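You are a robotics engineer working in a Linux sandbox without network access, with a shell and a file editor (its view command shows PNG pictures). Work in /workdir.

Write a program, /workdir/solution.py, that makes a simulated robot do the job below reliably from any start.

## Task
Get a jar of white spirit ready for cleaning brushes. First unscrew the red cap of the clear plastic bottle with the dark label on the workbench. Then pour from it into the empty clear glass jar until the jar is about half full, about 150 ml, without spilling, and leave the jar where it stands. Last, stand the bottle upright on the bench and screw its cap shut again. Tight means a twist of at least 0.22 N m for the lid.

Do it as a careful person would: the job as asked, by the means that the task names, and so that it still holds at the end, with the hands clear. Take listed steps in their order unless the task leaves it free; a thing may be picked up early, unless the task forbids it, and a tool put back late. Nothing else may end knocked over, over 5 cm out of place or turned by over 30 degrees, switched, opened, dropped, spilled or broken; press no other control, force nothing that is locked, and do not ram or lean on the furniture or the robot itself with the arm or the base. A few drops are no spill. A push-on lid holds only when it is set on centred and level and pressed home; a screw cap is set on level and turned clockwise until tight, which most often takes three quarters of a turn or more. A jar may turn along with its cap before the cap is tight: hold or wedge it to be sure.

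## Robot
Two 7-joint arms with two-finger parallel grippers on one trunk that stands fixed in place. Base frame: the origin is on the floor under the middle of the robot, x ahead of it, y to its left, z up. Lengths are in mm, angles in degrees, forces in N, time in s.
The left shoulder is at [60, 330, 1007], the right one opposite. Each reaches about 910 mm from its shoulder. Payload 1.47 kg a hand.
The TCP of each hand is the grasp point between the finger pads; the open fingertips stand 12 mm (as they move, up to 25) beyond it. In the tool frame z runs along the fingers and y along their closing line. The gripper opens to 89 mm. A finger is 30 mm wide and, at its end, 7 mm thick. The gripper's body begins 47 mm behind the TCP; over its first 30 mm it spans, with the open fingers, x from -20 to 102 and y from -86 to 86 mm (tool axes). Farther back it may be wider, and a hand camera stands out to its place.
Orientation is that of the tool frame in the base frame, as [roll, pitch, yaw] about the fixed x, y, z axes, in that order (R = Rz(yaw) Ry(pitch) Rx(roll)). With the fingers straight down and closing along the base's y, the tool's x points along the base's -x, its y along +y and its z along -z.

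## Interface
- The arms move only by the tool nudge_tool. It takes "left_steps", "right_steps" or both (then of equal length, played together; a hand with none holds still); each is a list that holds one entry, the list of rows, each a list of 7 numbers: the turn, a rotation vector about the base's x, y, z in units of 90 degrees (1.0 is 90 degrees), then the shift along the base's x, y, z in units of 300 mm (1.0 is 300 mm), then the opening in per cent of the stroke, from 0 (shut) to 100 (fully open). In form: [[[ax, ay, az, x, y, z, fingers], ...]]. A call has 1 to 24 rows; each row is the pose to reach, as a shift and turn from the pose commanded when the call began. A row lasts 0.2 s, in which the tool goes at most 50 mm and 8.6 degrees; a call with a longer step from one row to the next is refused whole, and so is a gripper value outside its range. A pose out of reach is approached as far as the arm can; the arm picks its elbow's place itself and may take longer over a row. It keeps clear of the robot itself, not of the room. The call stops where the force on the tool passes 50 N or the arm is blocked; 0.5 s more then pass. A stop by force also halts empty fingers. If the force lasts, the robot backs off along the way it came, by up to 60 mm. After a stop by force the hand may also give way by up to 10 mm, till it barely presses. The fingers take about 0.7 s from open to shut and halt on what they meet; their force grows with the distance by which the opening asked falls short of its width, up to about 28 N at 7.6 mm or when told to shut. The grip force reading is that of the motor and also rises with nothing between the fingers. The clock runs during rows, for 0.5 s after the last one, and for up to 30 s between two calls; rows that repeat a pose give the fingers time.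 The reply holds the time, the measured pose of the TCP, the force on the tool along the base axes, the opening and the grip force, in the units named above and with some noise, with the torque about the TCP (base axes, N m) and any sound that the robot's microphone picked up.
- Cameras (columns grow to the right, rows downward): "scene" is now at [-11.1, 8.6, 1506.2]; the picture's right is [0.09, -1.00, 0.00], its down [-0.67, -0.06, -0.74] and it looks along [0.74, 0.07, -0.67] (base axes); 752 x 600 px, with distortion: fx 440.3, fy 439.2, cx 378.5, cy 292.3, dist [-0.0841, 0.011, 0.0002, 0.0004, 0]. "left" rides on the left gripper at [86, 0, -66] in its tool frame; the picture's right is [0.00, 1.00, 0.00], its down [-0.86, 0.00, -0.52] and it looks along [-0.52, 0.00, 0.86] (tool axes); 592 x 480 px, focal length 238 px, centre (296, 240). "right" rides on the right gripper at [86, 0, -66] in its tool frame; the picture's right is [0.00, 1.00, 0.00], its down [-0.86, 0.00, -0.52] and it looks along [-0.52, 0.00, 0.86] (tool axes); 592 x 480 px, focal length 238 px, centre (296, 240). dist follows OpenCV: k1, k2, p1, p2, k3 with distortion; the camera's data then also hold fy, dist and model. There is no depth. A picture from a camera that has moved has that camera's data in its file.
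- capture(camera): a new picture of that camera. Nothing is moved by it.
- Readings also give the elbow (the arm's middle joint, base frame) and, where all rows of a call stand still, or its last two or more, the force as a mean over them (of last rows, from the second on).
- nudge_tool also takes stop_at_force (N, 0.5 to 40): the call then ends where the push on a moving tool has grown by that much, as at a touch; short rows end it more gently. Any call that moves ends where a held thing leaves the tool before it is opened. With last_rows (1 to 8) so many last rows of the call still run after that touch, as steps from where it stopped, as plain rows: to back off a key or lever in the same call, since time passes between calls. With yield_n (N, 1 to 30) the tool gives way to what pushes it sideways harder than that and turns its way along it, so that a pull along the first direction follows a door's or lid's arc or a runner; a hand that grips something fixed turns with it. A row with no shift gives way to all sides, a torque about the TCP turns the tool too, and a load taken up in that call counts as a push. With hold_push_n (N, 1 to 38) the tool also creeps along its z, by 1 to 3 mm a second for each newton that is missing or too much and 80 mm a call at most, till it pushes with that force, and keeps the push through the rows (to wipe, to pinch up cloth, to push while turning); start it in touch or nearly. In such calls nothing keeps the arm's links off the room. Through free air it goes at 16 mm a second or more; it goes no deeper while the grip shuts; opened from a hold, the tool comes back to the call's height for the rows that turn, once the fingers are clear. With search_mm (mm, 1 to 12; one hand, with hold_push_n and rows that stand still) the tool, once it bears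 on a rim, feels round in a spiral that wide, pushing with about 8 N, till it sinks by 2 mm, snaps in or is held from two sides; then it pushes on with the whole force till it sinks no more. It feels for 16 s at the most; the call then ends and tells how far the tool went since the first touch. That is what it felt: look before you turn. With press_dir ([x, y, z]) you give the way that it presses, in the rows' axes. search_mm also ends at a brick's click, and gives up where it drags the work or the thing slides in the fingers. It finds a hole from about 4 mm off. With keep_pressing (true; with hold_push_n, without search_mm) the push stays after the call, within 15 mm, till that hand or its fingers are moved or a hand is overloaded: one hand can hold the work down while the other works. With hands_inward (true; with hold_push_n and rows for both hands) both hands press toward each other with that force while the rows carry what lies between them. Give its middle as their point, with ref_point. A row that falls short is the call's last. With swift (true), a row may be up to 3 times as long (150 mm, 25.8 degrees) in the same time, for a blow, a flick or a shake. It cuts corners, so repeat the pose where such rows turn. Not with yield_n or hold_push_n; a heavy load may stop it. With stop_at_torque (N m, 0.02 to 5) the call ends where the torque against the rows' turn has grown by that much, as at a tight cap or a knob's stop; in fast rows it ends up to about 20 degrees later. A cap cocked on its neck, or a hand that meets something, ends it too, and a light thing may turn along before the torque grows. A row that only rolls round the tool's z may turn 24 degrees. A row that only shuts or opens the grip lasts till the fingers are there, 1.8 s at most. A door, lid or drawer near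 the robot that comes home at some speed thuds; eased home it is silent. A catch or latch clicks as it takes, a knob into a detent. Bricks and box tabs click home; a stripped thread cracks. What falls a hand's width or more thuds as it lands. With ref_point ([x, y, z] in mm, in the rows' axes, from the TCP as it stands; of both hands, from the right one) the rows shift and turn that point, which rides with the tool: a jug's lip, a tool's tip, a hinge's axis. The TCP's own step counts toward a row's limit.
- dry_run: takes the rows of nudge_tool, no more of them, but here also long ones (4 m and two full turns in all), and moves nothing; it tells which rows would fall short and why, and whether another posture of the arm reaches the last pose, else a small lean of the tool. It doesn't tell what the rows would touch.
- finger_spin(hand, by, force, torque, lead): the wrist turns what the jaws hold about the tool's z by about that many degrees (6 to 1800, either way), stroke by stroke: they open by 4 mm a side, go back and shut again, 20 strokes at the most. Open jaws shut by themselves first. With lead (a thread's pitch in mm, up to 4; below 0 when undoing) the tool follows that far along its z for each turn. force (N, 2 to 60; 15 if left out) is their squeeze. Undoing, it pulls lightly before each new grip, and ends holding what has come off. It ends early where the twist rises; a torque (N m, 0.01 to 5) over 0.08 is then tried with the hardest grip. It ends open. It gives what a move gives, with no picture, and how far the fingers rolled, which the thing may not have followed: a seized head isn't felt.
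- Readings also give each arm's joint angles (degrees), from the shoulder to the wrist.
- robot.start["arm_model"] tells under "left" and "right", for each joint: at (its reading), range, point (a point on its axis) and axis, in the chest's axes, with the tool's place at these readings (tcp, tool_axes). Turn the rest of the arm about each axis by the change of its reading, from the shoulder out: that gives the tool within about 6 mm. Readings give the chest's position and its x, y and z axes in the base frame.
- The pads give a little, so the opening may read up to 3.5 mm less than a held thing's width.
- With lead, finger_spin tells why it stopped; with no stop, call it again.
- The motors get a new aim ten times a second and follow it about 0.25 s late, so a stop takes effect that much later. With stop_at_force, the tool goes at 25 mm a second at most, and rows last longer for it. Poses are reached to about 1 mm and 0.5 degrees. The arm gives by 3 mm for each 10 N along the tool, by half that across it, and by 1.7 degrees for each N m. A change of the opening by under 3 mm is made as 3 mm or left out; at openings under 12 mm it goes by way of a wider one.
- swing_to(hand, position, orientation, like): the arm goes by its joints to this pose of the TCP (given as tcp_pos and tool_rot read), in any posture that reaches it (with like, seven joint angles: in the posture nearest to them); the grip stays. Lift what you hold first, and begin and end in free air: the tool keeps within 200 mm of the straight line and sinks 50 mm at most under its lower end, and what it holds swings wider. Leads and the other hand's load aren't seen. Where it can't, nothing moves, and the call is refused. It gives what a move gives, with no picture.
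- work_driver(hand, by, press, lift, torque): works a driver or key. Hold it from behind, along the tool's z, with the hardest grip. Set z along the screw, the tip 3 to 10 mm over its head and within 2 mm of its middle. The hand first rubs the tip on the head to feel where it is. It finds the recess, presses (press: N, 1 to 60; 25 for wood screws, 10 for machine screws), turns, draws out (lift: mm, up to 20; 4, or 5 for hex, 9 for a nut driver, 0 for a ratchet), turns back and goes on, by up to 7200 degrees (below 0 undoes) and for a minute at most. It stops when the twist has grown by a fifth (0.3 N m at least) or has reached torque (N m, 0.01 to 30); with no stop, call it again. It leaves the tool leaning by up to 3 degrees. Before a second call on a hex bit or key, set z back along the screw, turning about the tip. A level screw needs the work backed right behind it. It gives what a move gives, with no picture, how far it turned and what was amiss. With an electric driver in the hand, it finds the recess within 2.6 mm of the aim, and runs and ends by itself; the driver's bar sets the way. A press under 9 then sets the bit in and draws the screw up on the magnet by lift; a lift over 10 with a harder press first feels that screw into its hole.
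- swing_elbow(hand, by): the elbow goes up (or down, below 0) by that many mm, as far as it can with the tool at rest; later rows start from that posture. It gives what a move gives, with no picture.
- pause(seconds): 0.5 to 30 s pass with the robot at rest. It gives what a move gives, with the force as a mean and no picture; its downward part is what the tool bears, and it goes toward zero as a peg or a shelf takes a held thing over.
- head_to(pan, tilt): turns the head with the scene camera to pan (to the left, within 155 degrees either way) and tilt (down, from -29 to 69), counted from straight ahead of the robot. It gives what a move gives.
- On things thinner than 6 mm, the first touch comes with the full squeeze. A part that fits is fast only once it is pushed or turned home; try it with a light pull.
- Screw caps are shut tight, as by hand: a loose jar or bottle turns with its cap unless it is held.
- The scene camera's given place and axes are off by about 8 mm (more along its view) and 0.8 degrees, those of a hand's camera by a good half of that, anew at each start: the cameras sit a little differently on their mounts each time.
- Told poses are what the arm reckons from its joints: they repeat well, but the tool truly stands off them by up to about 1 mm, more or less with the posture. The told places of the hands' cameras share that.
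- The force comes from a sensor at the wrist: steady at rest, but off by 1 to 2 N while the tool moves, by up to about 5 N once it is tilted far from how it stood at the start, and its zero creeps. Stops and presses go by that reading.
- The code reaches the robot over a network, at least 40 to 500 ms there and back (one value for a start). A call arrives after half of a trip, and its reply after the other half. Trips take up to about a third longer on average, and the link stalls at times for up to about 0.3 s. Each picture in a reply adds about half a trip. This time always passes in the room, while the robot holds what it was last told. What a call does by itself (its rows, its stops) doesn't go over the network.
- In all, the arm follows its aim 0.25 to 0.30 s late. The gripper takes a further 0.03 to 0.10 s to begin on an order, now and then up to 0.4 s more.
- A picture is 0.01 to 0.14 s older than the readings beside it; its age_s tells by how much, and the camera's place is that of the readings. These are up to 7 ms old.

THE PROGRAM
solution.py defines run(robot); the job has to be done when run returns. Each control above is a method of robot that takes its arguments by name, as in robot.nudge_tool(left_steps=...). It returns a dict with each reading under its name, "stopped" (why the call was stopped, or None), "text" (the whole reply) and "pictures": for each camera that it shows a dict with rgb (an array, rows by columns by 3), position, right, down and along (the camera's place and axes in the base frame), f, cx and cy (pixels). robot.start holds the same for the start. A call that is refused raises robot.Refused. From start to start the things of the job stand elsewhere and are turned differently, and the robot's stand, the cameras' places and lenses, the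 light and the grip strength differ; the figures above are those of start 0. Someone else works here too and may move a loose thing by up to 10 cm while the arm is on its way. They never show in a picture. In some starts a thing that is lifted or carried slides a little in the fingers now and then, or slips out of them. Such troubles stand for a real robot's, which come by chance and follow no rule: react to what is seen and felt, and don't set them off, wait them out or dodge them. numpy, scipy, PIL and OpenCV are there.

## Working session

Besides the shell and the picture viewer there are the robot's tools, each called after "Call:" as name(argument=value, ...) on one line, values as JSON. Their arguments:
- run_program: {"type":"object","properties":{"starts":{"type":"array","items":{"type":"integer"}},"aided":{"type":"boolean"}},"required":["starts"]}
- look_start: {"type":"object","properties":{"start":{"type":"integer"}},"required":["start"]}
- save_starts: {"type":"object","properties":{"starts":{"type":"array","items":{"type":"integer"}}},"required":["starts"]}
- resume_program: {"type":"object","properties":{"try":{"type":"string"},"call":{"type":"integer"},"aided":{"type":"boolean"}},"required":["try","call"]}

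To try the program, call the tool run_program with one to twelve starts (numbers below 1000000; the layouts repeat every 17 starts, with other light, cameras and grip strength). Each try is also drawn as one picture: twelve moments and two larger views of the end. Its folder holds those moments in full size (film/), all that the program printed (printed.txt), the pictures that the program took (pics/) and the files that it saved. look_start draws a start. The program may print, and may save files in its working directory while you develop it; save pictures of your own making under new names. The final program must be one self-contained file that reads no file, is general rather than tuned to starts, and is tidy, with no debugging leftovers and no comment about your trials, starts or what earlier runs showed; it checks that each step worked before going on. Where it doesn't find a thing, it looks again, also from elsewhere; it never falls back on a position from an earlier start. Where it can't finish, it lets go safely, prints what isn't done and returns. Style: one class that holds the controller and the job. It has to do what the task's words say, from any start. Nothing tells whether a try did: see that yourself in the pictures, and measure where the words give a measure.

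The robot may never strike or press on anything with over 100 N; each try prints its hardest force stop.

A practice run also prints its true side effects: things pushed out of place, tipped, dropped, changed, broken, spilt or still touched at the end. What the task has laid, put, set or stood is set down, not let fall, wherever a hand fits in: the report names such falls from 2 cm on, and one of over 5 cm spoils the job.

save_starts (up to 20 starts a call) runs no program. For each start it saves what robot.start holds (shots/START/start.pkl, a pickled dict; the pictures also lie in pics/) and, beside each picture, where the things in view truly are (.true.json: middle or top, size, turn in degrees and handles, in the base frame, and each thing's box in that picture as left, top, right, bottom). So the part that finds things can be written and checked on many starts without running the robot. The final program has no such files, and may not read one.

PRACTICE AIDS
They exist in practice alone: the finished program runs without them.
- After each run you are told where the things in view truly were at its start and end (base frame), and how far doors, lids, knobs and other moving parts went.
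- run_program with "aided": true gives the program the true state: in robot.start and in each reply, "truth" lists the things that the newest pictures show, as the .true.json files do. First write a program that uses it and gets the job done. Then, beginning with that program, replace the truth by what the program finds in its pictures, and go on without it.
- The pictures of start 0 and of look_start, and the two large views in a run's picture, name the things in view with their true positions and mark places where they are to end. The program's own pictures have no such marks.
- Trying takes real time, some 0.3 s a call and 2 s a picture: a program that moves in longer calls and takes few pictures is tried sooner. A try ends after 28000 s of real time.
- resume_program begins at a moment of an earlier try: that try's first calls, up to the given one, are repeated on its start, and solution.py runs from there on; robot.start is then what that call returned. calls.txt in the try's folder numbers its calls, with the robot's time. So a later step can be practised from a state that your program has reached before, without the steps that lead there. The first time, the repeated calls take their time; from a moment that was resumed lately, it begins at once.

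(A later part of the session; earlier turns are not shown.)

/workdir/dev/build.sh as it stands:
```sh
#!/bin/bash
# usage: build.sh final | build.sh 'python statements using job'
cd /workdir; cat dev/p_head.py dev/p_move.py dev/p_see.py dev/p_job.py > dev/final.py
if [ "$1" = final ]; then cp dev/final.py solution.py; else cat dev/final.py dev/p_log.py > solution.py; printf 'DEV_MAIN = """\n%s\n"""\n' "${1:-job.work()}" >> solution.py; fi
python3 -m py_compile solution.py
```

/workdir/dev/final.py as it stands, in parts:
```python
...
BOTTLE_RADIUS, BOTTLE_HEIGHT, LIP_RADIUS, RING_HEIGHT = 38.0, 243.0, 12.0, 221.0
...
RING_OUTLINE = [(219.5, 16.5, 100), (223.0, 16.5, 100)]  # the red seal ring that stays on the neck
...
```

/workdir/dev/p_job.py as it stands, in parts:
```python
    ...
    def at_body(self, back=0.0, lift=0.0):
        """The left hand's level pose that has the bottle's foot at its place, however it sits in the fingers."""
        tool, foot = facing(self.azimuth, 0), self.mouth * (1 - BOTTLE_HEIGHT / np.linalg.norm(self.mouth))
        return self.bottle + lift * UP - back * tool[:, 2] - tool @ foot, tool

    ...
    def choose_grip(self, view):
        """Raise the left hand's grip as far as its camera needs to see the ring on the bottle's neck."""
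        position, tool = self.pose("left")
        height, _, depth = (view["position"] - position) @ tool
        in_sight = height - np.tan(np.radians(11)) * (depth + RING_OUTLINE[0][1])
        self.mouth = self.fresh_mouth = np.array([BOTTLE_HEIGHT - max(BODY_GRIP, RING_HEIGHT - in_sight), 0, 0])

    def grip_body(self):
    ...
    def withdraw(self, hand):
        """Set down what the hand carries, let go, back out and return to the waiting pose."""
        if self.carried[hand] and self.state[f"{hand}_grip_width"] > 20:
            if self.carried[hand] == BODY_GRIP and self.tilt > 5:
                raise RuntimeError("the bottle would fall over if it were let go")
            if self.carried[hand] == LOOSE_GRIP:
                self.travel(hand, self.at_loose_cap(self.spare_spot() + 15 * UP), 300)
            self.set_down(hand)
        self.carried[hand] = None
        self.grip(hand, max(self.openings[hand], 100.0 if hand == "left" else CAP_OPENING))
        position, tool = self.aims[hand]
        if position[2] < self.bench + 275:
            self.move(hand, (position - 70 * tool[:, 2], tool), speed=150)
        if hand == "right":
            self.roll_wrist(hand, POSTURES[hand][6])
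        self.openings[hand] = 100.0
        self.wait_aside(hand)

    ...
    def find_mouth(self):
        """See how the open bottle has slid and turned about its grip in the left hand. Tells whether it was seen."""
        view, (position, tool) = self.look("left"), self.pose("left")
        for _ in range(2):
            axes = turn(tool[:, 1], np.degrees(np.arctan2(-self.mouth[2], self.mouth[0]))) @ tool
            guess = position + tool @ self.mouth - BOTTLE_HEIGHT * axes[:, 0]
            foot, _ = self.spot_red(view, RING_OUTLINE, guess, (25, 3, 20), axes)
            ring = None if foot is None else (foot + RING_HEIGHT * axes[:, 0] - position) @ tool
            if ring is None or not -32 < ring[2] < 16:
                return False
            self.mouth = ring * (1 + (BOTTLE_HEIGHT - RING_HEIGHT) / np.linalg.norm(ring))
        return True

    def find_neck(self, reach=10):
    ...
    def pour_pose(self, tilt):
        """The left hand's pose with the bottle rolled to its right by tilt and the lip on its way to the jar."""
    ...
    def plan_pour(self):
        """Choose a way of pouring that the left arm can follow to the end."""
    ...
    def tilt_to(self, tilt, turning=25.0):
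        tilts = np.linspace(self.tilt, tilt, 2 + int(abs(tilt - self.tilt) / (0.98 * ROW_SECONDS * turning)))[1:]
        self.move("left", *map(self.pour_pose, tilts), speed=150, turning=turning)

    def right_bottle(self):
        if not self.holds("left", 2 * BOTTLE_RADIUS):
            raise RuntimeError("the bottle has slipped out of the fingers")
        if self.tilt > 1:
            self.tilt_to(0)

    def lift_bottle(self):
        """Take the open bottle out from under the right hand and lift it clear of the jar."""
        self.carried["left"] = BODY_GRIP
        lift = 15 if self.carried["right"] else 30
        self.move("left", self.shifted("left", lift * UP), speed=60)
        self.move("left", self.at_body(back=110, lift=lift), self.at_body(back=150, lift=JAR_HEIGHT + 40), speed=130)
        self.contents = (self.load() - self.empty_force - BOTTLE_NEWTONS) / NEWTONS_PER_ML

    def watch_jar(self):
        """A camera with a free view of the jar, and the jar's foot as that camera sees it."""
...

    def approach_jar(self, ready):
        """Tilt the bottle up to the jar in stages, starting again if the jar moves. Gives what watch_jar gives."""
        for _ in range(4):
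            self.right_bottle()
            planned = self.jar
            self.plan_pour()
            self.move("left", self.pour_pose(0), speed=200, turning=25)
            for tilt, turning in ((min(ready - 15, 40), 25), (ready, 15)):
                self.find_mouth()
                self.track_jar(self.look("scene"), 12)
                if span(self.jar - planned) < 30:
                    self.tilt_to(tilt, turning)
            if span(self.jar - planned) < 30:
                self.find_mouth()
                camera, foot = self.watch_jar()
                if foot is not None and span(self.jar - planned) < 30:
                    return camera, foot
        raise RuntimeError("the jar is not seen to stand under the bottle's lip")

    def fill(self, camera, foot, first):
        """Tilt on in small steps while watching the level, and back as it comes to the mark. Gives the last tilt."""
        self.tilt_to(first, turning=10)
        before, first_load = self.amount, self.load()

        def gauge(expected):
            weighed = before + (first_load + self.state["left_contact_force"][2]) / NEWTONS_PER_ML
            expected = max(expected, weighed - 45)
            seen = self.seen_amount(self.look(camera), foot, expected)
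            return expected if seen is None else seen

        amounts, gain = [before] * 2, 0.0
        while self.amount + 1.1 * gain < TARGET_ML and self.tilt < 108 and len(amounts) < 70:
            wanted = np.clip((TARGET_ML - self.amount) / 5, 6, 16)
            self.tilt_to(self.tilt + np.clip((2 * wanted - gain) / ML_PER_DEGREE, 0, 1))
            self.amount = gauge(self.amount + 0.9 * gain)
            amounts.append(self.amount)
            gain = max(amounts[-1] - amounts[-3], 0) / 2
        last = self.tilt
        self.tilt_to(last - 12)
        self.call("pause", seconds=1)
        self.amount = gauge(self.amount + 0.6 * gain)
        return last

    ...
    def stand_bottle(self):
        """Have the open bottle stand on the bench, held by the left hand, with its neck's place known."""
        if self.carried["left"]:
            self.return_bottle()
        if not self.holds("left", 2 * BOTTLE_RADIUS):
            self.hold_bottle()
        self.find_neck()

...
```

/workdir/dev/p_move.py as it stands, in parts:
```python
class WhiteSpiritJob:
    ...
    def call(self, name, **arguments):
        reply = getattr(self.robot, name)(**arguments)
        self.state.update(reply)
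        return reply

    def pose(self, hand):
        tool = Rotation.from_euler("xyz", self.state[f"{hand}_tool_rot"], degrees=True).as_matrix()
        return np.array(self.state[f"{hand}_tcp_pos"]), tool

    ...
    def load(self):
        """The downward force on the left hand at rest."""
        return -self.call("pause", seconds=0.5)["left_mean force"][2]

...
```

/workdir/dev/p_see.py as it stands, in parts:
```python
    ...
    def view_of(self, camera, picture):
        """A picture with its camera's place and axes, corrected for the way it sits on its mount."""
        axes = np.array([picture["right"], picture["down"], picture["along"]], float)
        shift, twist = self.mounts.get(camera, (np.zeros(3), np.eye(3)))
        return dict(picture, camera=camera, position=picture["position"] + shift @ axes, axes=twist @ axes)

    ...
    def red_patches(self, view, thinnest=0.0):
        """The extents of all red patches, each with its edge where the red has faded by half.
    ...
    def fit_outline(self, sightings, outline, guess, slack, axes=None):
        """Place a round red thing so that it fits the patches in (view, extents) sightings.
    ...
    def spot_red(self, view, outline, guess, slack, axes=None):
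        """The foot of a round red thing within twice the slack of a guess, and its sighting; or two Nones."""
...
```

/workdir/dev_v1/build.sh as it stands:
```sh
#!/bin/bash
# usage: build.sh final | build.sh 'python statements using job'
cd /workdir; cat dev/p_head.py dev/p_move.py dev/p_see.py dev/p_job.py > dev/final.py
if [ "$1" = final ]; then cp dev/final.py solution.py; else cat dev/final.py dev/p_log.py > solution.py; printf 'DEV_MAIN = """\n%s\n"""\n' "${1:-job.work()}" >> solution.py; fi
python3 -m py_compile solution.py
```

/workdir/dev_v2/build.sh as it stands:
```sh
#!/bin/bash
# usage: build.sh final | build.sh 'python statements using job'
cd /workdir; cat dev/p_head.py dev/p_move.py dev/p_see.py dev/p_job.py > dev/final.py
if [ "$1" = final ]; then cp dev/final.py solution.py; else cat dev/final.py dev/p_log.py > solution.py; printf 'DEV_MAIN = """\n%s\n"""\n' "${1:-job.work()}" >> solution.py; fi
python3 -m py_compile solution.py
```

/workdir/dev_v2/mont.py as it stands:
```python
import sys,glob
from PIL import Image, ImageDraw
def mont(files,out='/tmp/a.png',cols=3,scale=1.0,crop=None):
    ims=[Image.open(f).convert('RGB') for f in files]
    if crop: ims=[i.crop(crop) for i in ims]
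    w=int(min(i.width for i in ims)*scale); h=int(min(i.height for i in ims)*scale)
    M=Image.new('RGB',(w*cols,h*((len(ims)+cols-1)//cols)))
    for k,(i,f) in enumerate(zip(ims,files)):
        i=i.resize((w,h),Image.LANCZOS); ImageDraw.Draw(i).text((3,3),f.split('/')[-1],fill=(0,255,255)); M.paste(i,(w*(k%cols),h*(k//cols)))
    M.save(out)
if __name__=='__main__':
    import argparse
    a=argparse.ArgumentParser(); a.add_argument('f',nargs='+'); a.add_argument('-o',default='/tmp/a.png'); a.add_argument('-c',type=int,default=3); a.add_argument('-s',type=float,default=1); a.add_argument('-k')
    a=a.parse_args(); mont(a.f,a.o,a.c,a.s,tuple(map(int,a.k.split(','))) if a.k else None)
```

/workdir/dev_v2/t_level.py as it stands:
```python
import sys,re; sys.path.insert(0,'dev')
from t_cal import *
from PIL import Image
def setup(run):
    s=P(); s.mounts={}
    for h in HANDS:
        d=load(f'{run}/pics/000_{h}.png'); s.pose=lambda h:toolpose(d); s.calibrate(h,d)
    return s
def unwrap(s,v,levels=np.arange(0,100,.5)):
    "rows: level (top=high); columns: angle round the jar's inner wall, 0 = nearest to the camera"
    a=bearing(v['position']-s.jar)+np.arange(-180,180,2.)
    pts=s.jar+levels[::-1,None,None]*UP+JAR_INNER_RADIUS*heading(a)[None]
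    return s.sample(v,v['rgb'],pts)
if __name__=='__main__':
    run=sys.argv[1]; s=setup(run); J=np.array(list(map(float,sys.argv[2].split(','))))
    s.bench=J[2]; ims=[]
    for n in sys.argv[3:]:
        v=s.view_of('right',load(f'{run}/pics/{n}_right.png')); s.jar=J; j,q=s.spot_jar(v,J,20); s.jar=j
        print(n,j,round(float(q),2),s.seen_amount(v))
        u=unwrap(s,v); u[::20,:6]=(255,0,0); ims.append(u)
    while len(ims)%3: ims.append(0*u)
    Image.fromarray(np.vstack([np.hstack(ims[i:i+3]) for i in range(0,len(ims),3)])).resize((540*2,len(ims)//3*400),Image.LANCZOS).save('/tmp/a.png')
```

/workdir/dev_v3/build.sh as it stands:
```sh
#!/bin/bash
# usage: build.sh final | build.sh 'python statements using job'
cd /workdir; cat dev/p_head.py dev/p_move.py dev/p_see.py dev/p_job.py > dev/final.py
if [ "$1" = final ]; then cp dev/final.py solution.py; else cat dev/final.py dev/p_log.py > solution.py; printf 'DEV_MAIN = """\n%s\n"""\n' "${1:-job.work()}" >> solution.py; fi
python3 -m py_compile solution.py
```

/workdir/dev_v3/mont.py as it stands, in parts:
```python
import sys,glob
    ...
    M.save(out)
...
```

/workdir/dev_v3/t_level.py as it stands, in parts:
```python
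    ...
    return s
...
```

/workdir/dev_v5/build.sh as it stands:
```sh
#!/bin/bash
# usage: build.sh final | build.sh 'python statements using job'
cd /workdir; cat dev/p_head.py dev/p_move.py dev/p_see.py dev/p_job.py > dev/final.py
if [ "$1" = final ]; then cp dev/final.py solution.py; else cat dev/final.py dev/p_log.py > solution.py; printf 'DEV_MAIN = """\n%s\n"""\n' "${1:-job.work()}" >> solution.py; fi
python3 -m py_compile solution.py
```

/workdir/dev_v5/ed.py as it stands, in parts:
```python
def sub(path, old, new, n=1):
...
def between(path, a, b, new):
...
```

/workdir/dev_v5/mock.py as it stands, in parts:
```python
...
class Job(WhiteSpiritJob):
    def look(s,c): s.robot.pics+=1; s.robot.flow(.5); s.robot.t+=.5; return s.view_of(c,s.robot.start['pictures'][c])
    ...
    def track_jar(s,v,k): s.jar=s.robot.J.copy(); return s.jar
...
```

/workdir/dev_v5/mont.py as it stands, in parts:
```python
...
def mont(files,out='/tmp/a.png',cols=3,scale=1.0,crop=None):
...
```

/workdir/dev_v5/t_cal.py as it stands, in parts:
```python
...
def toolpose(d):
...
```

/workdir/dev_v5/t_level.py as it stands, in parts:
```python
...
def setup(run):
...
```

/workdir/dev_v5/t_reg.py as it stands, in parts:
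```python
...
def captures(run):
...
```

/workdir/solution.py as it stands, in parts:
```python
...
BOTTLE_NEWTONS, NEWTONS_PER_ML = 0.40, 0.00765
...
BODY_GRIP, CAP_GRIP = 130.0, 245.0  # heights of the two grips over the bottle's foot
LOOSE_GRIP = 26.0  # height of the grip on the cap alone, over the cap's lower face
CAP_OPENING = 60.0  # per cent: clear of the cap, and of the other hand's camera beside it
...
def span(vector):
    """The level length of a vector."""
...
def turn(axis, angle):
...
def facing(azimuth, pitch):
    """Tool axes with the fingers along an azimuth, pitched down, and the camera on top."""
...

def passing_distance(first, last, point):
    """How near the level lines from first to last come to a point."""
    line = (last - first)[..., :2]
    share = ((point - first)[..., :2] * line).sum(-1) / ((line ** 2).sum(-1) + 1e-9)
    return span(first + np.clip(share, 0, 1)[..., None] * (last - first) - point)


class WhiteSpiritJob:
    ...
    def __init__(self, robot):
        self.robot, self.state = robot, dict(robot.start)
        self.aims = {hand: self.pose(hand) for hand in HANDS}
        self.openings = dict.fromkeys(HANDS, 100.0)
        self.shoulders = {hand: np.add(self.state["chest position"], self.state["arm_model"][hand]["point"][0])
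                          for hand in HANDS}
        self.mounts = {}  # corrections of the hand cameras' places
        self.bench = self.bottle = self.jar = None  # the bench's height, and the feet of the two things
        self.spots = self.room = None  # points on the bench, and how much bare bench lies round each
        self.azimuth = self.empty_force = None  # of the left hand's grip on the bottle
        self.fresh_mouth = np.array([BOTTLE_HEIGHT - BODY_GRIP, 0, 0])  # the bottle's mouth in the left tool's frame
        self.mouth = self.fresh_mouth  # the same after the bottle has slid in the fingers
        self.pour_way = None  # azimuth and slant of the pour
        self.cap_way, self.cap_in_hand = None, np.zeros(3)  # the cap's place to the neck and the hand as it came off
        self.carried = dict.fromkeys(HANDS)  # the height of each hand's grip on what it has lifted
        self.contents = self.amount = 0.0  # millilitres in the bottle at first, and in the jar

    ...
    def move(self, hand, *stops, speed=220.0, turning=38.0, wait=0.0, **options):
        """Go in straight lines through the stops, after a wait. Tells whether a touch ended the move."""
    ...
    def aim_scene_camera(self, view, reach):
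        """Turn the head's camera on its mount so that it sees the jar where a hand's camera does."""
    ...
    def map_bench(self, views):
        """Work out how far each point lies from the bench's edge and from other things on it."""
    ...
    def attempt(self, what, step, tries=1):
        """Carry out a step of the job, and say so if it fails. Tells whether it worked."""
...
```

```bash
cd /workdir && sed -n '/#3[2-9] /,/#56 /p' runs/022_start204/printed.txt | cut -c1-200; sed -n '/#90 /,/#100 /p' runs/022_start204/printed.txt | cut -c1-200; sed -n '40,62p' runs/022_start204/calls.txt | cut -c1-150; cat > /tmp/t.py <<'EOF'
import sys; sys.path.insert(0,'dev')
from t_reg import *
run='runs/022_start204'; s=setup(run); print(s.mounts['left'][0])
for n in ('049','057','060','063','101','103','116'):
    d=load(f'{run}/pics/{n}_left.png'); v=s.view_of('left',d); p,R=toolpose(d)
    guess=p+R@np.array([113.,0,0])-BOTTLE_HEIGHT*R[:,0]
    foot,_=s.spot_red(v,RING_OUTLINE,guess,(25,3,20),R)
    print(n,None if foot is None else ((foot+RING_HEIGHT*R[:,0]-p)@R).round(1))
EOF
python3 /tmp/t.py
```

```text
#32 [1s] t=51.2 pause left p=[650.6, -230.2, 912.6] F=[-0.05, 0.29, -0.25] w=88.8/88.8 q=[79, 95, -77, 78, 20, -39, 68]
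#33 [2s] t=52.7 nudge_tool left p=[650.6, -230.0, 912.6] F=[0.03, 0.38, -0.19] w=74.9/88.8 q=[79, 95, -77, 78, 20, -39, 68]
    grip_body (array([ 651.3, -230.2,  782.4]), np.float64(-37.451939422445875))
#34 [2s] t=54.1 nudge_tool right p=[651.6, -230.2, 1062.6] F=[0.0, -0.1, -0.2] w=74.9/52.8 q=[-26, 38, 61, 65, -32, 93, 17]
#35 [2s] t=54.1 capture right
#36 [2s] t=55.7 nudge_tool right p=[652.4, -230.8, 1027.3] F=[-0.2, 0.1, 0.0] w=74.9/52.8 q=[-30, 39, 63, 72, -34, 88, 18]
#37 [2s] t=57.1 nudge_tool right p=[651.9, -229.5, 1027.5] F=[-0.43, 0.91, 0.4] w=74.9/34.3 q=[-30, 39, 63, 72, -34, 88, 18]
#38 [53s] t=88.4 finger_spin right p=[650.4, -229.3, 1036.5] F=[-0.3, 0.2, -0.2] w=74.9/34.1 q=[-31, 44, 71, 69, -41, 94, -159] STOP: it has come off its thread and is still held {'fingers rolled': -3
#39 [3s] t=89.7 nudge_tool right p=[650.3, -229.3, 1048.4] F=[-0.1, 0.1, -0.1] w=74.9/34.1 q=[-30, 43, 71, 66, -41, 95, -159]
#40 [2s] t=90.8 nudge_tool right p=[650.2, -228.8, 1081.5] F=[-0.2, 0.3, -0.2] w=74.9/34.1 q=[-25, 43, 69, 58, -41, 101, -161]
#41 [2s] t=90.8 capture left
    find_neck (True, array([ 651.4, -227.5,  780.3]))
#42 [2s] t=90.8 capture right
    cap_offset [1.4 0.5 2.2]
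#43 [3s] t=92.7 nudge_tool left p=[651.4, -229.9, 927.7] F=[0.5, 0.3, -3.1] w=74.9/34.1 q=[79, 92, -76, 79, 17, -40, 68]
#44 [7s] t=95.5 nudge_tool left p=[532.6, -135.8, 1058.0] F=[0.4, 0.0, -3.3] w=71.5/34.1 q=[106, 69, -85, 124, -4, -55, 70]
#45 [3s] t=96.7 pause left p=[532.6, -136.1, 1057.8] F=[0.21, 0.06, -3.18] w=71.5/34.1 q=[106, 69, -85, 124, -4, -55, 70]
    lift_bottle (331, 87.3)
#46 [0s] t=96.7 dry_run left every row is in reach
    plan_pour (np.float64(-17.971527662109725), 22)
#47 [7s] t=100.0 nudge_tool left p=[688.3, 137.5, 1057.4] F=[0.1, -0.1, -3.6] w=71.5/34.1 q=[52, 69, -80, 106, -18, -89, 75]
#48 [2s] t=100.0 capture left
    find_mouth (False, array([113.,   0.,   0.]))
#49 [2s] t=100.0 capture scene
    track_jar (array([643. ,  -1. , 782.4]), array([643. ,  -1. , 782.3]))
#50 [6s] t=103.2 nudge_tool left p=[683.0, 122.9, 961.3] F=[0.0, 0.4, -4.0] w=71.5/34.1 q=[59, 86, -89, 110, -18, -86, 51]
#51 [2s] t=103.2 capture left
    find_mouth (False, array([113.,   0.,   0.]))
#52 [3s] t=103.2 capture scene
    track_jar (array([643. ,  -1. , 782.4]), array([643. ,  -1. , 782.3]))
#53 [89s] t=108.5 nudge_tool left p=[680.5, 116.2, 913.9] F=[0.2, 0.2, -3.4] w=71.5/34.1 q=[71, 97, -97, 117, -24, -71, 24]
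#54 [10s] t=108.5 capture left
    find_mouth (False, array([113.,   0.,   0.]))
#55 [15s] t=108.5 capture scene
    track_jar (array([643. ,  -1. , 782.4]), array([643. ,  -1. , 782.3]))
    shows_wall True
    watch_jar ('scene', array([643. ,  -1. , 782.4]))
#56 [33s] t=110.0 nudge_tool left p=[680.6, 115.9, 914.7] F=[0.4, -0.5, -3.4] w=71.5/34.1 q=[71, 97, -97, 117, -24, -71, 24]
#90 [3s] t=134.7 capture scene
    track_jar (array([643. ,  -1. , 782.4]), array([643. ,  -1. , 782.3]))
#91 [9s] t=138.1 nudge_tool left p=[532.7, -135.7, 1063.2] F=[0.6, -0.3, -1.6] w=71.5/33.6 q=[105, 61, -80, 125, -2, -54, 60]
#92 [3s] t=138.1 capture left
    find_mouth (False, array([113.,   0.,   0.]))
#93 [5s] t=140.2 nudge_tool left p=[565.1, -160.0, 955.6] F=[0.3, 0.1, -1.8] w=71.5/33.6 q=[95, 78, -70, 113, 13, -56, 61]
#94 [2s] t=140.2 capture left
    find_mouth (False, array([113.,   0.,   0.]))
#95 [6s] t=142.4 nudge_tool left p=[652.0, -226.5, 928.9] F=[0.1, 0.3, -2.1] w=71.5/33.6 q=[78, 87, -68, 79, 18, -41, 57]
#96 [5s] t=143.8 nudge_tool left p=[651.6, -227.6, 926.8] F=[0.4, 0.1, -1.4] w=71.5/33.6 q=[78, 88, -70, 79, 18, -41, 59] STOP: stopped in row 4 (left hand): the force on the tool changed by as much a
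#97 [4s] t=145.9 nudge_tool left p=[651.6, -227.5, 926.8] F=[0.29, -0.08, 0.23] w=88.8/33.6 q=[78, 88, -69, 79, 18, -41, 59]
#98 [2s] t=147.0 nudge_tool left p=[651.6, -227.5, 926.8] F=[0.32, -0.17, 0.46] w=88.8/33.6 q=[78, 88, -69, 79, 18, -41, 59]
#99 [3s] t=148.2 nudge_tool left p=[606.6, -193.8, 926.8] F=[0.5, 0.0, 0.4] w=88.8/33.6 q=[87, 84, -67, 97, 17, -50, 59]
#100 [2s] t=148.2 capture left
40 90.8 s nudge_tool
41 90.9 s capture
42 91.2 s capture
43 92.7 s nudge_tool
44 95.5 s nudge_tool
45 96.7 s pause
46 96.9 s dry_run
47 100.0 s nudge_tool
48 100.2 s capture
49 100.5 s capture
50 103.2 s nudge_tool
51 103.4 s capture
52 103.7 s capture
53 108.5 s nudge_tool
54 108.6 s capture
55 108.9 s capture
56 110.0 s nudge_tool
57 111.1 s pause
58 112.0 s nudge_tool
59 112.2 s capture
60 113.2 s nudge_tool
61 113.3 s capture
62 114.3 s nudge_tool
[-1.  -0.1 -2.2]
049 [87.9  0.2 -1.5]
057 [74.1  0.  20.8]
060 [73.7 -0.4 21.2]
063 [73.3 -1.  22.9]
101 [74.2 -0.2 21.2]
103 [74.3  0.  20. ]
116 [89.4  0.9  1.3]
```

```bash
cd /workdir && cat > /tmp/probe.txt <<'EOF'
r = job.call("capture", camera="left"); print(r["truth"]); print(job.pose("left"))
r = job.call("pause", seconds=1); print(r["text"])
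r = job.call("capture", camera="scene"); print(r["truth"])
EOF
dev/build.sh "$(cat /tmp/probe.txt)"; cat dev/res17.txt dev/tail.txt
```

```text
job.mounts = {'left': (np.array([-1.19, 0.31, 5.53]), np.array([[0.99999, 0.00441, 0.00099], [-0.00439, 0.9999, -0.0131], [-0.00105, 0.0131, 0.99991]])),'right': (np.array([3.66, -1.48, 5.8]), np.array([[0.99997, -0.00577, -0.00479], [0.00576, 0.99998, -0.00202], [0.0048, 0.00199, 0.99999]]))}
job.bench = 781.3; job.bottle = np.array([651.2, -232.4, 780.4]); job.jar = np.array([645., -1, 781.3]); job.azimuth = -37.43; job.empty_force = 1.31
job.pour_way = (-17.93, 22); job.amount = 153.6; job.mouth = np.array([82., 1, -24])
job.cap_way = (np.array([651.7, -231.7, 1035.1]) - job.bottle, job.aims["right"][1], -162); job.cap_in_hand = np.array([.4, .3, .3])
job.carried = {"left": BODY_GRIP, "right": LOOSE_GRIP}; job.openings = {"left": 0., "right": 0.}
v = job.look("scene"); job.aim_scene_camera(v, 60); job.map_bench([job.look("scene"), job.look("right")])
closed = job.attempt("closing the bottle", job.close_bottle, tries=2)
if job.carried["left"]: job.attempt("standing", job.return_bottle)
for hand in HANDS[::-1]: job.attempt("clearing", lambda: job.withdraw(hand))
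print("closed", closed)
```

Call:
resume_program(try="022_start204", call=45, aided=true)

```text
start 204: the program ran to its end; ended at 99 s after 3 calls; force stops 0; side effects: white spirit is still touched; white spirit/cap is still touched; picture: runs/023_start204/film.png
truly, at the start (base frame, mm): white spirit bottle middle [841.0, -271.0, 901.0], turned -157.0 degrees; brush jar middle [646.0, 0.0, 834.0], turned -163.0 degrees
truly, at the end (base frame, mm): white spirit bottle middle [552.0, -151.0, 1033.0], turned -158.0 degrees; brush jar middle [646.0, 0.0, 834.0], turned -163.0 degrees; lid middle [650.0, -229.0, 1069.0], turned -145.0 degrees
right_tool_rot: [-179.8, -0.4, -170.2]
right_contact_force: [-0.3, 0.1, 0.0]
right_mean force: [-0.34, 0.17, -0.04]
right_ft_torque: [-0.02, -0.04, 0.01]
right_grip_width: 34.1
right_finger_force: 27.4
right_joint angles: [-24.8, 43.2, 69.1, 57.6, -40.7, 101.1, -161.2]
right_elbow: [275.1, -375.0, 1208.2]
chest position: [0.2, 0.0, 1007.0]
chest axes: [[1.0, 0.0, -0.0001], [0.0, 1.0, 0.0], [0.0001, 0.0, 1.0]]
head pan, tilt: [5.3, 48.3]
#3 [2s] t=98.6 capture scene TRUE bottle=[552, -151, 1033]/2 sh jar=[646, 0, 834]/0 lid=[650, -229, 1069]/0
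[{'name': 'white spirit bottle', 'centre': [552.0, -151.0, 1033.0], 'size': [76.0, 76.0, 243.0], 'yaw': -158.0, 'tilt': 2, 'foot_top_z': [910.0, 1156.0]}, {'name': 'brush jar', 'centre': [646.0, 0.0, 834.0], 'size': [74.0, 74.0, 108.0], 'yaw': -163.0, 'tilt': 0, 'foot_top_z': [780.0, 888.0]}, {'name': 'lid', 'centre': [650.0, -229.0, 1069.0], 'size': [35.0, 35.0, 22.0], 'yaw': -145.0, 'tilt': 0, 'foot_top_z': [1058.0, 1081.0]}]
real end 18:16:29
```

```bash
cd /workdir && cat > dev/t_slide2.py <<'EOF'
import sys,re,glob,numpy as np
for run in [r for a in sys.argv[1:] for r in sorted(glob.glob(f'runs/{a}_start*'))]:
    p=None; out=[]; on=False; last=None
    for l in open(run+'/printed.txt'):
        if 'lift_bottle' in l: on=True
        if 'find_neck' in l and on: break
        m=re.search(r't=([\d.]+) (?:nudge_tool|pause) left p=(\[.*?\])',l)
        if m: p=np.array(eval(m[2]))
        m=re.search(r't=([\d.]+) capture.*bottle=(\[.*?\])/(\d+)',l)
        if m and on:
            d=np.linalg.norm(np.array(eval(m[2]))+.5-p)
            if last is None or abs(d-last)>3: out.append(f"t={m[1]} tilt={m[3]} d={d:.0f}"); last=d
    print(run[5:],' | '.join(out))
EOF
python3 dev/t_slide2.py 009 010 011 012
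cat > /tmp/t.py <<'EOF'
import sys; sys.path.insert(0,'dev')
from t_reg import *
def one(run):
    s=setup(run); out=[]; mouth=np.array([113.,0,0])
    for f,cam,T,nxt in captures(run):
        if 'find_mouth' in nxt and cam=='left' and 'find_neck' not in nxt:
            d=load(f); v=s.view_of('left',d); p,R=toolpose(d)
            guess=p+R@mouth-BOTTLE_HEIGHT*R[:,0]
            foot,_=s.spot_red(v,RING_OUTLINE,guess,(25,3,20),R)
            out.append(None if foot is None else ((foot+RING_HEIGHT*R[:,0]-p)@R).round().astype(int).tolist())
    return run,out
for r,o in Pool(2).map(one,[r for a in ('009','010','011','012','022') for r in sorted(glob.glob(f'runs/{a}_start*'))]):
    if any(x is None or abs(x[2])>12 or x[0]<70 for x in o): print(r,o)
EOF
python3 /tmp/t.py
```

```text
009_start0 
009_start11 
009_start15 
009_start16 
009_start3 
009_start5 
009_start7 
009_start8 
010_start0 t=112.8 tilt=0 d=8
010_start10 t=100.8 tilt=0 d=11
010_start11 t=100.4 tilt=0 d=10
010_start14 t=102.3 tilt=0 d=11
010_start15 t=105.7 tilt=0 d=8
010_start16 t=80.0 tilt=0 d=9
010_start2 t=104.5 tilt=0 d=10 | t=148.6 tilt=0 d=16
010_start3 t=103.5 tilt=2 d=20
010_start4 t=126.6 tilt=3 d=20 | t=199.8 tilt=0 d=29
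010_start5 t=130.3 tilt=1 d=13 | t=145.4 tilt=3 d=16 | t=155.4 tilt=0 d=20
010_start7 t=110.2 tilt=0 d=12 | t=153.7 tilt=1 d=18
010_start8 t=82.3 tilt=1 d=9
011_start16 t=78.2 tilt=0 d=9 | t=85.8 tilt=82 d=12 | t=109.7 tilt=9 d=19 | t=119.0 tilt=0 d=30
011_start18 t=95.4 tilt=0 d=10
011_start19 
011_start20 t=97.1 tilt=0 d=9
011_start23 t=101.3 tilt=0 d=25 | t=117.1 tilt=86 d=29
011_start25 t=82.8 tilt=0 d=10
011_start26 t=80.0 tilt=2 d=16 | t=83.0 tilt=39 d=20 | t=125.1 tilt=0 d=23
011_start27 t=115.7 tilt=0 d=12 | t=169.8 tilt=2 d=19 | t=178.5 tilt=0 d=23
011_start29 t=87.4 tilt=0 d=10 | t=96.0 tilt=82 d=13 | t=145.8 tilt=4 d=19 | t=153.4 tilt=0 d=22
011_start30 t=114.4 tilt=0 d=10
011_start31 t=98.0 tilt=0 d=9
011_start5 t=127.6 tilt=1 d=32 | t=131.8 tilt=39 d=35 | t=184.2 tilt=5 d=48
012_start17 t=104.2 tilt=15 d=37 | t=161.4 tilt=0 d=57
012_start21 t=100.8 tilt=0 d=10
012_start22 t=114.2 tilt=2 d=15 | t=117.3 tilt=39 d=22 | t=165.2 tilt=0 d=27
012_start24 t=121.0 tilt=1 d=12
012_start28 t=110.9 tilt=0 d=9 | t=160.3 tilt=2 d=13 | t=168.6 tilt=0 d=20
012_start32 t=118.2 tilt=0 d=9
012_start33 t=79.1 tilt=0 d=11
012_start35 t=99.4 tilt=0 d=10
012_start36 t=92.1 tilt=0 d=11
012_start37 t=117.2 tilt=2 d=18 | t=181.0 tilt=0 d=23
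012_start40 t=107.5 tilt=0 d=9
012_start42 t=91.6 tilt=1 d=12 | t=135.8 tilt=5 d=23
runs/010_start4 [[90, -2, 33], [79, 0, -3], [79, -1, -1], [76, 0, -5], [91, -3, 44]]
runs/011_start5 [[68, 0, -2], [64, 0, -4], [64, 0, -3], [52, 0, -10], [50, -1, 7]]
runs/012_start17 [[57, 0, -22], [60, 0, -19], [59, 0, -19], [60, 0, -19], [61, -1, 38]]
runs/012_start42 [[87, 0, -2], [87, 0, -1], [87, -1, 1], [76, 0, -13]]
runs/022_start204 [[74, 0, 21], [74, 0, 21], [73, -1, 23], [74, 0, 21], [74, 0, 20]]
```

```bash
cd /workdir && cat > /tmp/t.py <<'EOF'
import sys; sys.path.insert(0,'dev')
from t_reg import *
from mont import mont
run='runs/010_start4'; s=setup(run); fs=[]
for f,cam,T,nxt in captures(run):
    if 'find_mouth' in nxt and cam=='left':
        d=load(f); v=s.view_of('left',d); p,R=toolpose(d); fs.append(f); print(f,((T['bottle'][0]-p)@R).round(),nxt[:100])
        if len(fs)==1:
            guess=p+R@np.array([113.,0,0])-BOTTLE_HEIGHT*R[:,0]
            dist=np.linalg.norm(guess+219.5*R[:,0]-v['position'])
            for th in np.array([.6,.85,1.1])*min(3.5*v['f']/dist,13):
                for patch in s.red_patches(v,th):
                    foot,mis=s.fit_outline([(v,patch)],RING_OUTLINE,guess,np.array((25,3,20)),R)
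                    print(round(th,1),[-patch[8].round(),patch[0].round(),-patch[12].round(),patch[4].round()],((foot+RING_HEIGHT*R[:,0]-p)@R).round(1),round(mis,2))
mont(fs[:2],cols=2)
EOF
python3 /tmp/t.py
```

```text
runs/010_start4/pics/053_left.png [-8. -2.  1.]     find_mouth (False, array([113.,   0.,   0.]))
7.8 [np.float64(186.0), np.float64(216.0), np.float64(-1.0), np.float64(13.0)] [132.7 -69.1 185.7] 4.63
7.8 [np.float64(338.0), np.float64(371.0), np.float64(-1.0), np.float64(14.0)] [144.8  58.5 248.8] 2.81
7.8 [np.float64(225.0), np.float64(334.0), np.float64(37.0), np.float64(54.0)] [89.6 -2.3 32.5] 1.24
11.0 [np.float64(187.0), np.float64(210.0), np.float64(-1.0), np.float64(13.0)] [ 162.9 -113.7  332.3] 3.27
11.0 [np.float64(345.0), np.float64(371.0), np.float64(-1.0), np.float64(14.0)] [157.7  73.2 307.1] 2.97
14.3 [np.float64(188.0), np.float64(203.0), np.float64(-1.0), np.float64(13.0)] [ 167.7 -124.6  356.2] 4.77
14.3 [np.float64(352.0), np.float64(371.0), np.float64(-1.0), np.float64(14.0)] [164.9  84.4 342.2] 3.72
runs/010_start4/pics/054_left.png [-8. -2.  2.]     find_mouth (False, array([113.,   0.,   0.])) The bottle's neck is not seen; going by the left h
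runs/010_start4/pics/063_left.png [-21.  -1.   0.]     find_mouth (True, array([100.8,   2.5,  -3.7]))
runs/010_start4/pics/065_left.png [-21.  -1.   1.]     find_mouth (True, array([101.6,   0.9,  -3. ]))
runs/010_start4/pics/112_left.png [-23.  -1.   3.]     find_mouth (True, array([97.2,  3.1, -5.3]))
runs/010_start4/pics/118_left.png [-26.  -2.  14.]     find_mouth (True, array([96.3,  0.1, 14.2]))     find_neck [ 665.2 -241.4  779.5]
runs/010_start4/pics/121_left.png [-8. -1.  0.]     find_mouth (False, array([113.,   0.,   0.]))
runs/010_start4/pics/122_left.png [-8. -1.  0.]     find_mouth (False, array([113.,   0.,   0.])) The bottle's neck is not seen; going by the left h
```

View /tmp/a.png

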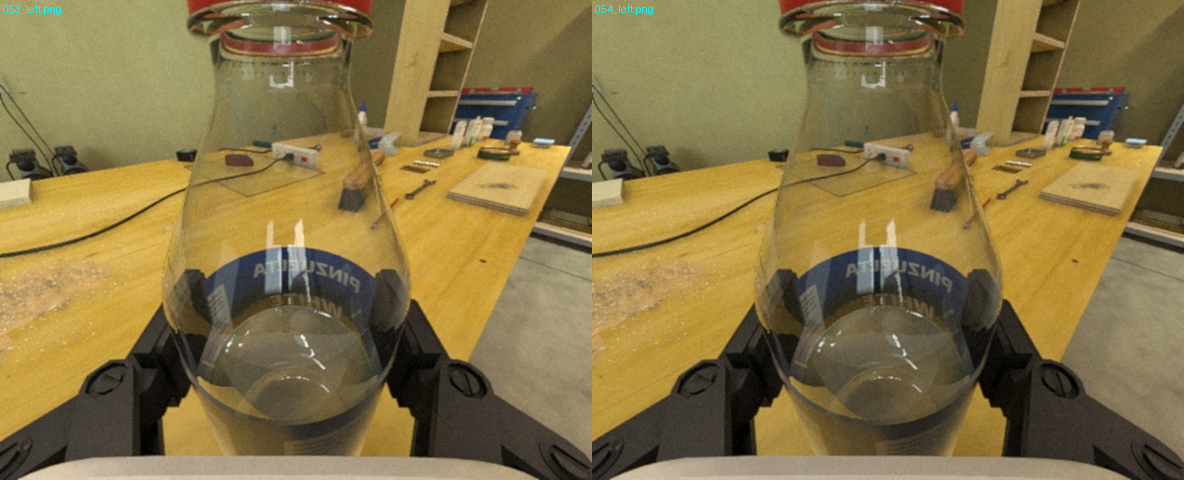

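```bash
cd /workdir && python3 - <<'EOF'
import sys; sys.path.insert(0,'dev')
from ed import *
sub(H, """LOOSE_GRIP = 26.0""", """BODY_DEPTH = 5.0  # how far behind the TCP the bottle's axis lies, in the middle of the pads
LOOSE_GRIP = 26.0""")
sub(H, """def passing_distance(""", """def bottle_axis(neck):
    \"\"\"The held bottle's axis in the tool frame, from a point on its neck: it swings inward or slides outward.\"\"\"
    line = neck - [0, 0, max(neck[2], -BODY_DEPTH)]
    return line / np.linalg.norm(line)


def passing_distance(""")
sub(M, """        self.fresh_mouth = np.array([BOTTLE_HEIGHT - BODY_GRIP, 0, 0])  # the bottle's mouth in the left tool's frame
""", """        self.fresh_mouth = np.array([BOTTLE_HEIGHT - BODY_GRIP, 0, -BODY_DEPTH])  # the mouth in the left tool's frame
""")
sub(J, """        tool, foot = facing(self.azimuth, 0), self.mouth * (1 - BOTTLE_HEIGHT / np.linalg.norm(self.mouth))
""", """        tool, foot = facing(self.azimuth, 0), self.mouth - BOTTLE_HEIGHT * bottle_axis(self.mouth)
""")
sub(J, """        in_sight = height - np.tan(np.radians(11)) * (depth + RING_OUTLINE[0][1])
        self.mouth = self.fresh_mouth = np.array([BOTTLE_HEIGHT - max(BODY_GRIP, RING_HEIGHT - in_sight), 0, 0])
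""", """        in_sight = height - np.tan(np.radians(11)) * (depth + BODY_DEPTH + RING_OUTLINE[0][1])
        grip = max(BODY_GRIP, RING_HEIGHT - in_sight)
        self.mouth = self.fresh_mouth = np.array([BOTTLE_HEIGHT - grip, 0, -BODY_DEPTH])
""")
sub(J, """(position - 70 * tool[:, 2], tool), speed=150)""", """(position - 75 * tool[:, 2], tool), speed=150)""")
sub(J, """            axes = turn(tool[:, 1], np.degrees(np.arctan2(-self.mouth[2], self.mouth[0]))) @ tool
""", """            axes = turn(tool[:, 1], -np.degrees(np.arcsin(bottle_axis(self.mouth)[2]))) @ tool
""")
sub(J, """            if ring is None or not -32 < ring[2] < 16:
                return False
            self.mouth = ring * (1 + (BOTTLE_HEIGHT - RING_HEIGHT) / np.linalg.norm(ring))
        return True
""", """            if ring is None or not -36 < ring[2] < 30:
                return False
            self.mouth = ring + (BOTTLE_HEIGHT - RING_HEIGHT) * bottle_axis(ring)
        return True

    def sits_well(self):
        \"\"\"Whether the bottle is seen to have slid neither down to its shoulder nor out to the fingertips.\"\"\"
        return self.find_mouth() and self.mouth[0] > 90 and self.mouth[2] < 10
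""")
sub(J, """        self.contents = (self.load() - self.empty_force - BOTTLE_NEWTONS) / NEWTONS_PER_ML
""", """        self.contents = self.amount + (self.load() - self.empty_force - BOTTLE_NEWTONS) / NEWTONS_PER_ML
""")
between(J, "    def approach_jar(self, ready):", "    def fill(self", '''    def approach_jar(self, ready):
        """Tilt the bottle up to the jar in stages. Gives what watch_jar gives.

        It starts again if the jar moves, and with a fresh grip if the bottle has slid far.
        """
        for _ in range(7):
            self.right_bottle()
            if not self.sits_well():
                self.stand_bottle()
                self.lift_bottle()
                continue
            planned = self.jar
            self.plan_pour()
            self.move("left", self.pour_pose(0), speed=200, turning=25)
            for tilt, turning in ((min(ready - 15, 40), 25), (ready, 15)):
                self.track_jar(self.look("scene"), 12)
                if not self.sits_well() or span(self.jar - planned) > 30:
                    break
                self.tilt_to(tilt, turning)
            else:
                self.find_mouth()
                camera, foot = self.watch_jar()
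                if foot is not None and span(self.jar - planned) < 30:
                    return camera, foot
        raise RuntimeError("the bottle's lip could not be brought safely over the jar")

''')
EOF
cat dev/ed.py; sed -n '/def approach_jar/,/def fill/p' dev/p_job.py; dev/build.sh final;  awk 'length>120{print FILENAME": "FNR}' solution.py; cat dev/mock.py; python3 dev/mock.py | grep -c "job is done"
```

```text
def sub(path, old, new, n=1):
    s=open(path).read(); assert s.count(old)==n,(path,old,s.count(old)); open(path,'w').write(s.replace(old,new))
def between(path, a, b, new):
    s=open(path).read(); i=s.index(a); j=s.index(b,i); open(path,'w').write(s[:i]+new+s[j:])
H,M,S,J,L=('dev/p_%s.py'%n for n in 'head move see job log'.split())
    def approach_jar(self, ready):
        """Tilt the bottle up to the jar in stages. Gives what watch_jar gives.

        It starts again if the jar moves, and with a fresh grip if the bottle has slid far.
        """
        for _ in range(7):
            self.right_bottle()
            if not self.sits_well():
                self.stand_bottle()
                self.lift_bottle()
                continue
            planned = self.jar
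            self.plan_pour()
            self.move("left", self.pour_pose(0), speed=200, turning=25)
            for tilt, turning in ((min(ready - 15, 40), 25), (ready, 15)):
                self.track_jar(self.look("scene"), 12)
                if not self.sits_well() or span(self.jar - planned) > 30:
                    break
                self.tilt_to(tilt, turning)
            else:
                self.find_mouth()
                camera, foot = self.watch_jar()
                if foot is not None and span(self.jar - planned) < 30:
                    return camera, foot
        raise RuntimeError("the bottle's lip could not be brought safely over the jar")

    def fill(self, camera, foot, first):
import sys,pickle; sys.path.insert(0,'dev')
exec(open('dev/final.py').read())
from jarview import truth
warnings.simplefilter('ignore'); np.set_printoptions(precision=0,suppress=True,linewidth=200)
class Mock:
    class Refused(Exception): pass
    def __init__(m,i):
        m.start=pickle.load(open(f'shots/{i}/start.pkl','rb')); T=truth(i); m.B=T['white spirit bottle']*[1,1,0]+780*UP; m.J=T['brush jar']*[1,1,0]+780*UP; m.BR=np.eye(3)
        m.p={h:(np.array(m.start[h+'_tcp_pos']),Rotation.from_euler('xyz',m.start[h+'_tool_rot'],degrees=True).as_matrix()) for h in HANDS}
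        m.w={h:88.8 for h in HANDS}; m.held={}; m.t=0; m.vol=400; m.jar=0; m.cap='on'; m.low=1e9; m.near=1e9; m.calls=0; m.pics=0; m.tilts=[]
    def reply(m,stopped=None,dt=0,**k):
        m.t+=dt+.3; m.calls+=1; r=dict(time=m.t,stopped=stopped,text='',pictures={},**k)
        for h in HANDS:
            f=[0,0,-(0.4+m.vol*.00765) if h in m.held and m.B[2]>780.5 else 0]
            r.update({h+'_tcp_pos':m.p[h][0].tolist(),h+'_tool_rot':Rotation.from_matrix(m.p[h][1]).as_euler('xyz',degrees=True).tolist(),h+'_grip_width':m.w[h],h+'_finger_force':28*(m.w[h] in (34,75)),h+'_contact_force':f,h+'_mean force':f,h+'_joint angles':[0,0,0,0,0,0,20]})
        return r
    def flow(m,dt):
        tilt=np.degrees(np.arccos(np.clip(m.BR[2,2],-1,1)))
        for _ in range(int(round(dt/.1))):
            q=1.3*max(tilt-WhiteSpiritJob.spilling_tilt(m.vol),0)**1.8*.1 if tilt>50 else 0; m.vol-=q; m.jar+=q
    def nudge_tool(m,stop_at_force=None,**k):
        h='left' if 'left_steps' in k else 'right'; rows=np.array(k[h+'_steps'][0]); assert 1<=len(rows)<=24; p0,R0=m.p[h]
        for r in rows:
            p,R=p0+r[3:6]*300,Rotation.from_rotvec(r[:3]*90,degrees=True).as_matrix()@R0
            assert np.linalg.norm(p-m.p[h][0])<=50 and np.linalg.norm(turn_between(m.p[h][1],R))<=(8.6 if R[:,2]@m.p[h][1][:,2]<.99999 else 24)
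            m.p[h]=p,R
            if r[6]==0 and m.w[h] not in (34,75,0):
                up=(p-m.B)[2]; m.w[h]=0 if span(p-m.B)>8 else 34 if up>200 else 75
                if m.w[h] and not m.held: m.held[h]=((m.B-p)@R,R.T@m.BR)
            if r[6]>0:
                m.w[h]=r[6]*.888; m.held.pop(h,None)
                if h=='right' and m.cap=='held': m.cap='loose'
            if h in m.held:
                m.B,m.BR=p+R@m.held[h][0],R@m.held[h][1]; low=m.B[2]-38*np.sqrt(max(0,1-m.BR[2,2]**2))
                if m.BR[2,2]<.99: m.low=min(m.low,low-780)
                elif low<890: m.near=min(m.near,span(m.B-m.J)-75)
                if stop_at_force and m.B[2]<780:
                    m.p[h]=p+UP*(780-m.B[2]),R; m.B[2]=780; return m.reply('stopped in row: force',1)
            if h=='right' and m.cap=='held' and stop_at_force and p[2]<780+245+8: return m.reply('stopped in row: force',1)
            m.flow(.2); m.t+=.2
        m.flow(.8); return m.reply(dt=.5)
    def dry_run(m,**k): return m.reply()
    def pause(m,seconds): m.flow(seconds+.8); return m.reply(dt=seconds+.5)
    def head_to(m,**k): return m.reply(dt=1)
    def swing_to(m,hand,position,orientation,like): m.p[hand]=np.array(position,float),Rotation.from_euler('xyz',orientation,degrees=True).as_matrix(); return m.reply(dt=5)
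    def finger_spin(m,hand,by,**k):
        if by<0: m.cap='held'; m.p[hand]=m.p[hand][0]+9*UP,m.p[hand][1]; return m.reply('it has come off its thread and is still held',40)
        m.cap='tight'; m.w[hand]=50; return m.reply('the twist at the wrist rose to the torque asked for',40,**{'fingers rolled':400})
class Job(WhiteSpiritJob):
    def look(s,c): s.robot.pics+=1; s.robot.flow(.5); s.robot.t+=.5; return s.view_of(c,s.robot.start['pictures'][c])
    def survey(s,views): s.bottle,s.jar,s.bench=s.robot.B.copy(),s.robot.J.copy(),780.; s.map_bench([s.view_of(c,p) for c,p in s.robot.start['pictures'].items()])
    def aim_scene_camera(s,*a): return True
    def shows_wall(s,*a): return True
    def track_jar(s,v,k): s.jar=s.robot.J.copy(); return s.jar
    def spot_red(s,v,o,g,sl,axes=None): return (g if o is CAP_OUTLINE or sl[0]==25 else s.robot.B.copy()),(dict(position=s.pose('left')[0]+s.pose('left')[1]@[86,0,-66]),None)
    def fit_outline(s,*a): return s.robot.B.copy(),0
    def spot_neck(s,v,r): return s.robot.B.copy()
    def seen_amount(s,v,f,e): s.robot.tilts.append(round(s.tilt,1)); return s.robot.jar if s.robot.jar>30 else None
    def way_round_jar(s,*a): s.corner=super().way_round_jar(*a); return s.corner
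if __name__=='__main__':
  for i in range(17):
    m=Mock(i); B0=m.B.copy(); j=Job(m); j.corner=None; j.work()
    print(i,B0[:2],'J',m.J[:2],'W',m.B,'via',j.corner,'az',round(j.azimuth),'jar',round(m.jar),m.cap,'low',round(m.low),'near',round(m.near),'t',round(m.t),m.calls,m.pics)
  print(np.array(m.tilts).tolist())
17
```

```bash
cd /workdir && cat > /tmp/t.py <<'EOF'
import sys; sys.path.insert(0,'dev')
from t_reg import *
s=setup('runs/022_start204')
print("job.mounts = {"+",".join(f"'{h}': (np.array({m[0].round(2).tolist()}), np.array({m[1].round(5).tolist()}))" for h,m in s.mounts.items())+"}")
print('''job.bench = 782.4; job.bottle = np.array([651.4, -227.5, 780.3]); job.jar = np.array([643., -1, 782.3]); job.azimuth = -37.45; job.empty_force = 0.25
job.cap_way = (np.array([650.4, -229.3, 1036.5]) - job.bottle, job.aims["right"][1], -161); job.cap_in_hand = np.array([1.4, .5, 2.2]); job.contents = 331
job.carried = {"left": BODY_GRIP, "right": LOOSE_GRIP}; job.openings = {"left": 0., "right": 0.}
v = job.look("scene"); job.aim_scene_camera(v, 60); job.map_bench([job.look("scene"), job.look("right")])
print(job.attempt("pouring", job.pour, tries=2))''')
print(open('dev/tail.txt').read())
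EOF
python3 /tmp/t.py > dev/res204.txt; dev/build.sh "$(cat dev/res204.txt)"; tail -n 16 solution.py | cut -c1-150
```

```text
    warnings.filterwarnings("ignore", message="Gimbal lock")
    print("real start", _time.strftime("%H:%M:%S")); job = Logged(robot)
    exec(DEV_MAIN, dict(globals(), job=job, robot=robot))
    print("real end", _time.strftime("%H:%M:%S"), " " * 1500)
DEV_MAIN = """
job.mounts = {'left': (np.array([-1.04, -0.14, -2.16]), np.array([[0.99998, -0.00489, 0.00475], [0.00488, 0.99999, 0.00164], [-0.00476, -0.00161, 0.99
job.bench = 782.4; job.bottle = np.array([651.4, -227.5, 780.3]); job.jar = np.array([643., -1, 782.3]); job.azimuth = -37.45; job.empty_force = 0.25
job.cap_way = (np.array([650.4, -229.3, 1036.5]) - job.bottle, job.aims["right"][1], -161); job.cap_in_hand = np.array([1.4, .5, 2.2]); job.contents =
job.carried = {"left": BODY_GRIP, "right": LOOSE_GRIP}; job.openings = {"left": 0., "right": 0.}
v = job.look("scene"); job.aim_scene_camera(v, 60); job.map_bench([job.look("scene"), job.look("right")])
print(job.attempt("pouring", job.pour, tries=2))
closed = job.attempt("closing the bottle", job.close_bottle, tries=2)
if job.carried["left"]: job.attempt("standing", job.return_bottle)
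for hand in HANDS[::-1]: job.attempt("clearing", lambda: job.withdraw(hand))
print("closed", closed)
"""
```

Call:
resume_program(try="022_start204", call=45, aided=true)

```text
start 204: the program ran to its end; ended at 225 s after 96 calls; force stops 0; side effects: none; picture: runs/024_start204/film.png
truly, at the start (base frame, mm): white spirit bottle middle [841.0, -271.0, 901.0], turned -157.0 degrees; brush jar middle [646.0, 0.0, 834.0], turned -163.0 degrees
truly, at the end (base frame, mm): white spirit bottle middle [662.0, -229.0, 901.0], turned -170.0 degrees; brush jar middle [646.0, 0.0, 834.0], turned -163.0 degrees; lid middle [662.0, -229.0, 1016.0], turned -58.0 degrees
-224.7, 1080.1] F=[-0.3, -0.1, 0.0] w=73.2/54.5 q=[-6, 32, 27, 57, -14, 93, 7]
#90 [1s] t=211.4 capture right TRUE bottle=[662, -228, 902]/0 sh jar=[646, 0, 834]/0 lid=[661, -227, 1016]/0
    cap_height 0.14599134303784922
#91 [2s] t=212.8 nudge_tool right p=[659.1, -224.6, 1080.3] F=[-0.29, -0.08, 0.23] w=73.2/54.5 q=[-6, 32, 27, 57, -14, 94, 7]
#92 [2s] t=213.9 nudge_tool right p=[659.2, -224.5, 1080.2] F=[-0.2, 0.0, 0.2] w=73.2/54.5 q=[-5, 32, 25, 57, -13, 93, 19]
#93 [5s] t=216.4 nudge_tool right p=[519.3, -279.6, 1190.3] F=[-0.3, 0.3, -0.1] w=73.2/88.8 q=[-16, -30, 13, 124, 27, 50, -33]
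#94 [2s] t=217.7 nudge_tool left p=[662.0, -228.4, 909.5] F=[0.12, -0.03, 0.1] w=88.8/88.8 q=[74, 90, -67, 73, 22, -41, 54]
#95 [3s] t=219.7 nudge_tool left p=[603.4, -182.4, 910.5] F=[0.3, 0.0, -0.3] w=88.8/88.8 q=[85, 83, -63, 98, 19, -53, 54]
#96 [9s] t=225.2 nudge_tool left p=[681.0, 400.2, 1189.8] F=[0.6, -0.1, 0.1] w=88.8/88.8 q=[55, 33, -88, 122, -32, -58, 57]
closed True
real end 18:36:12
```

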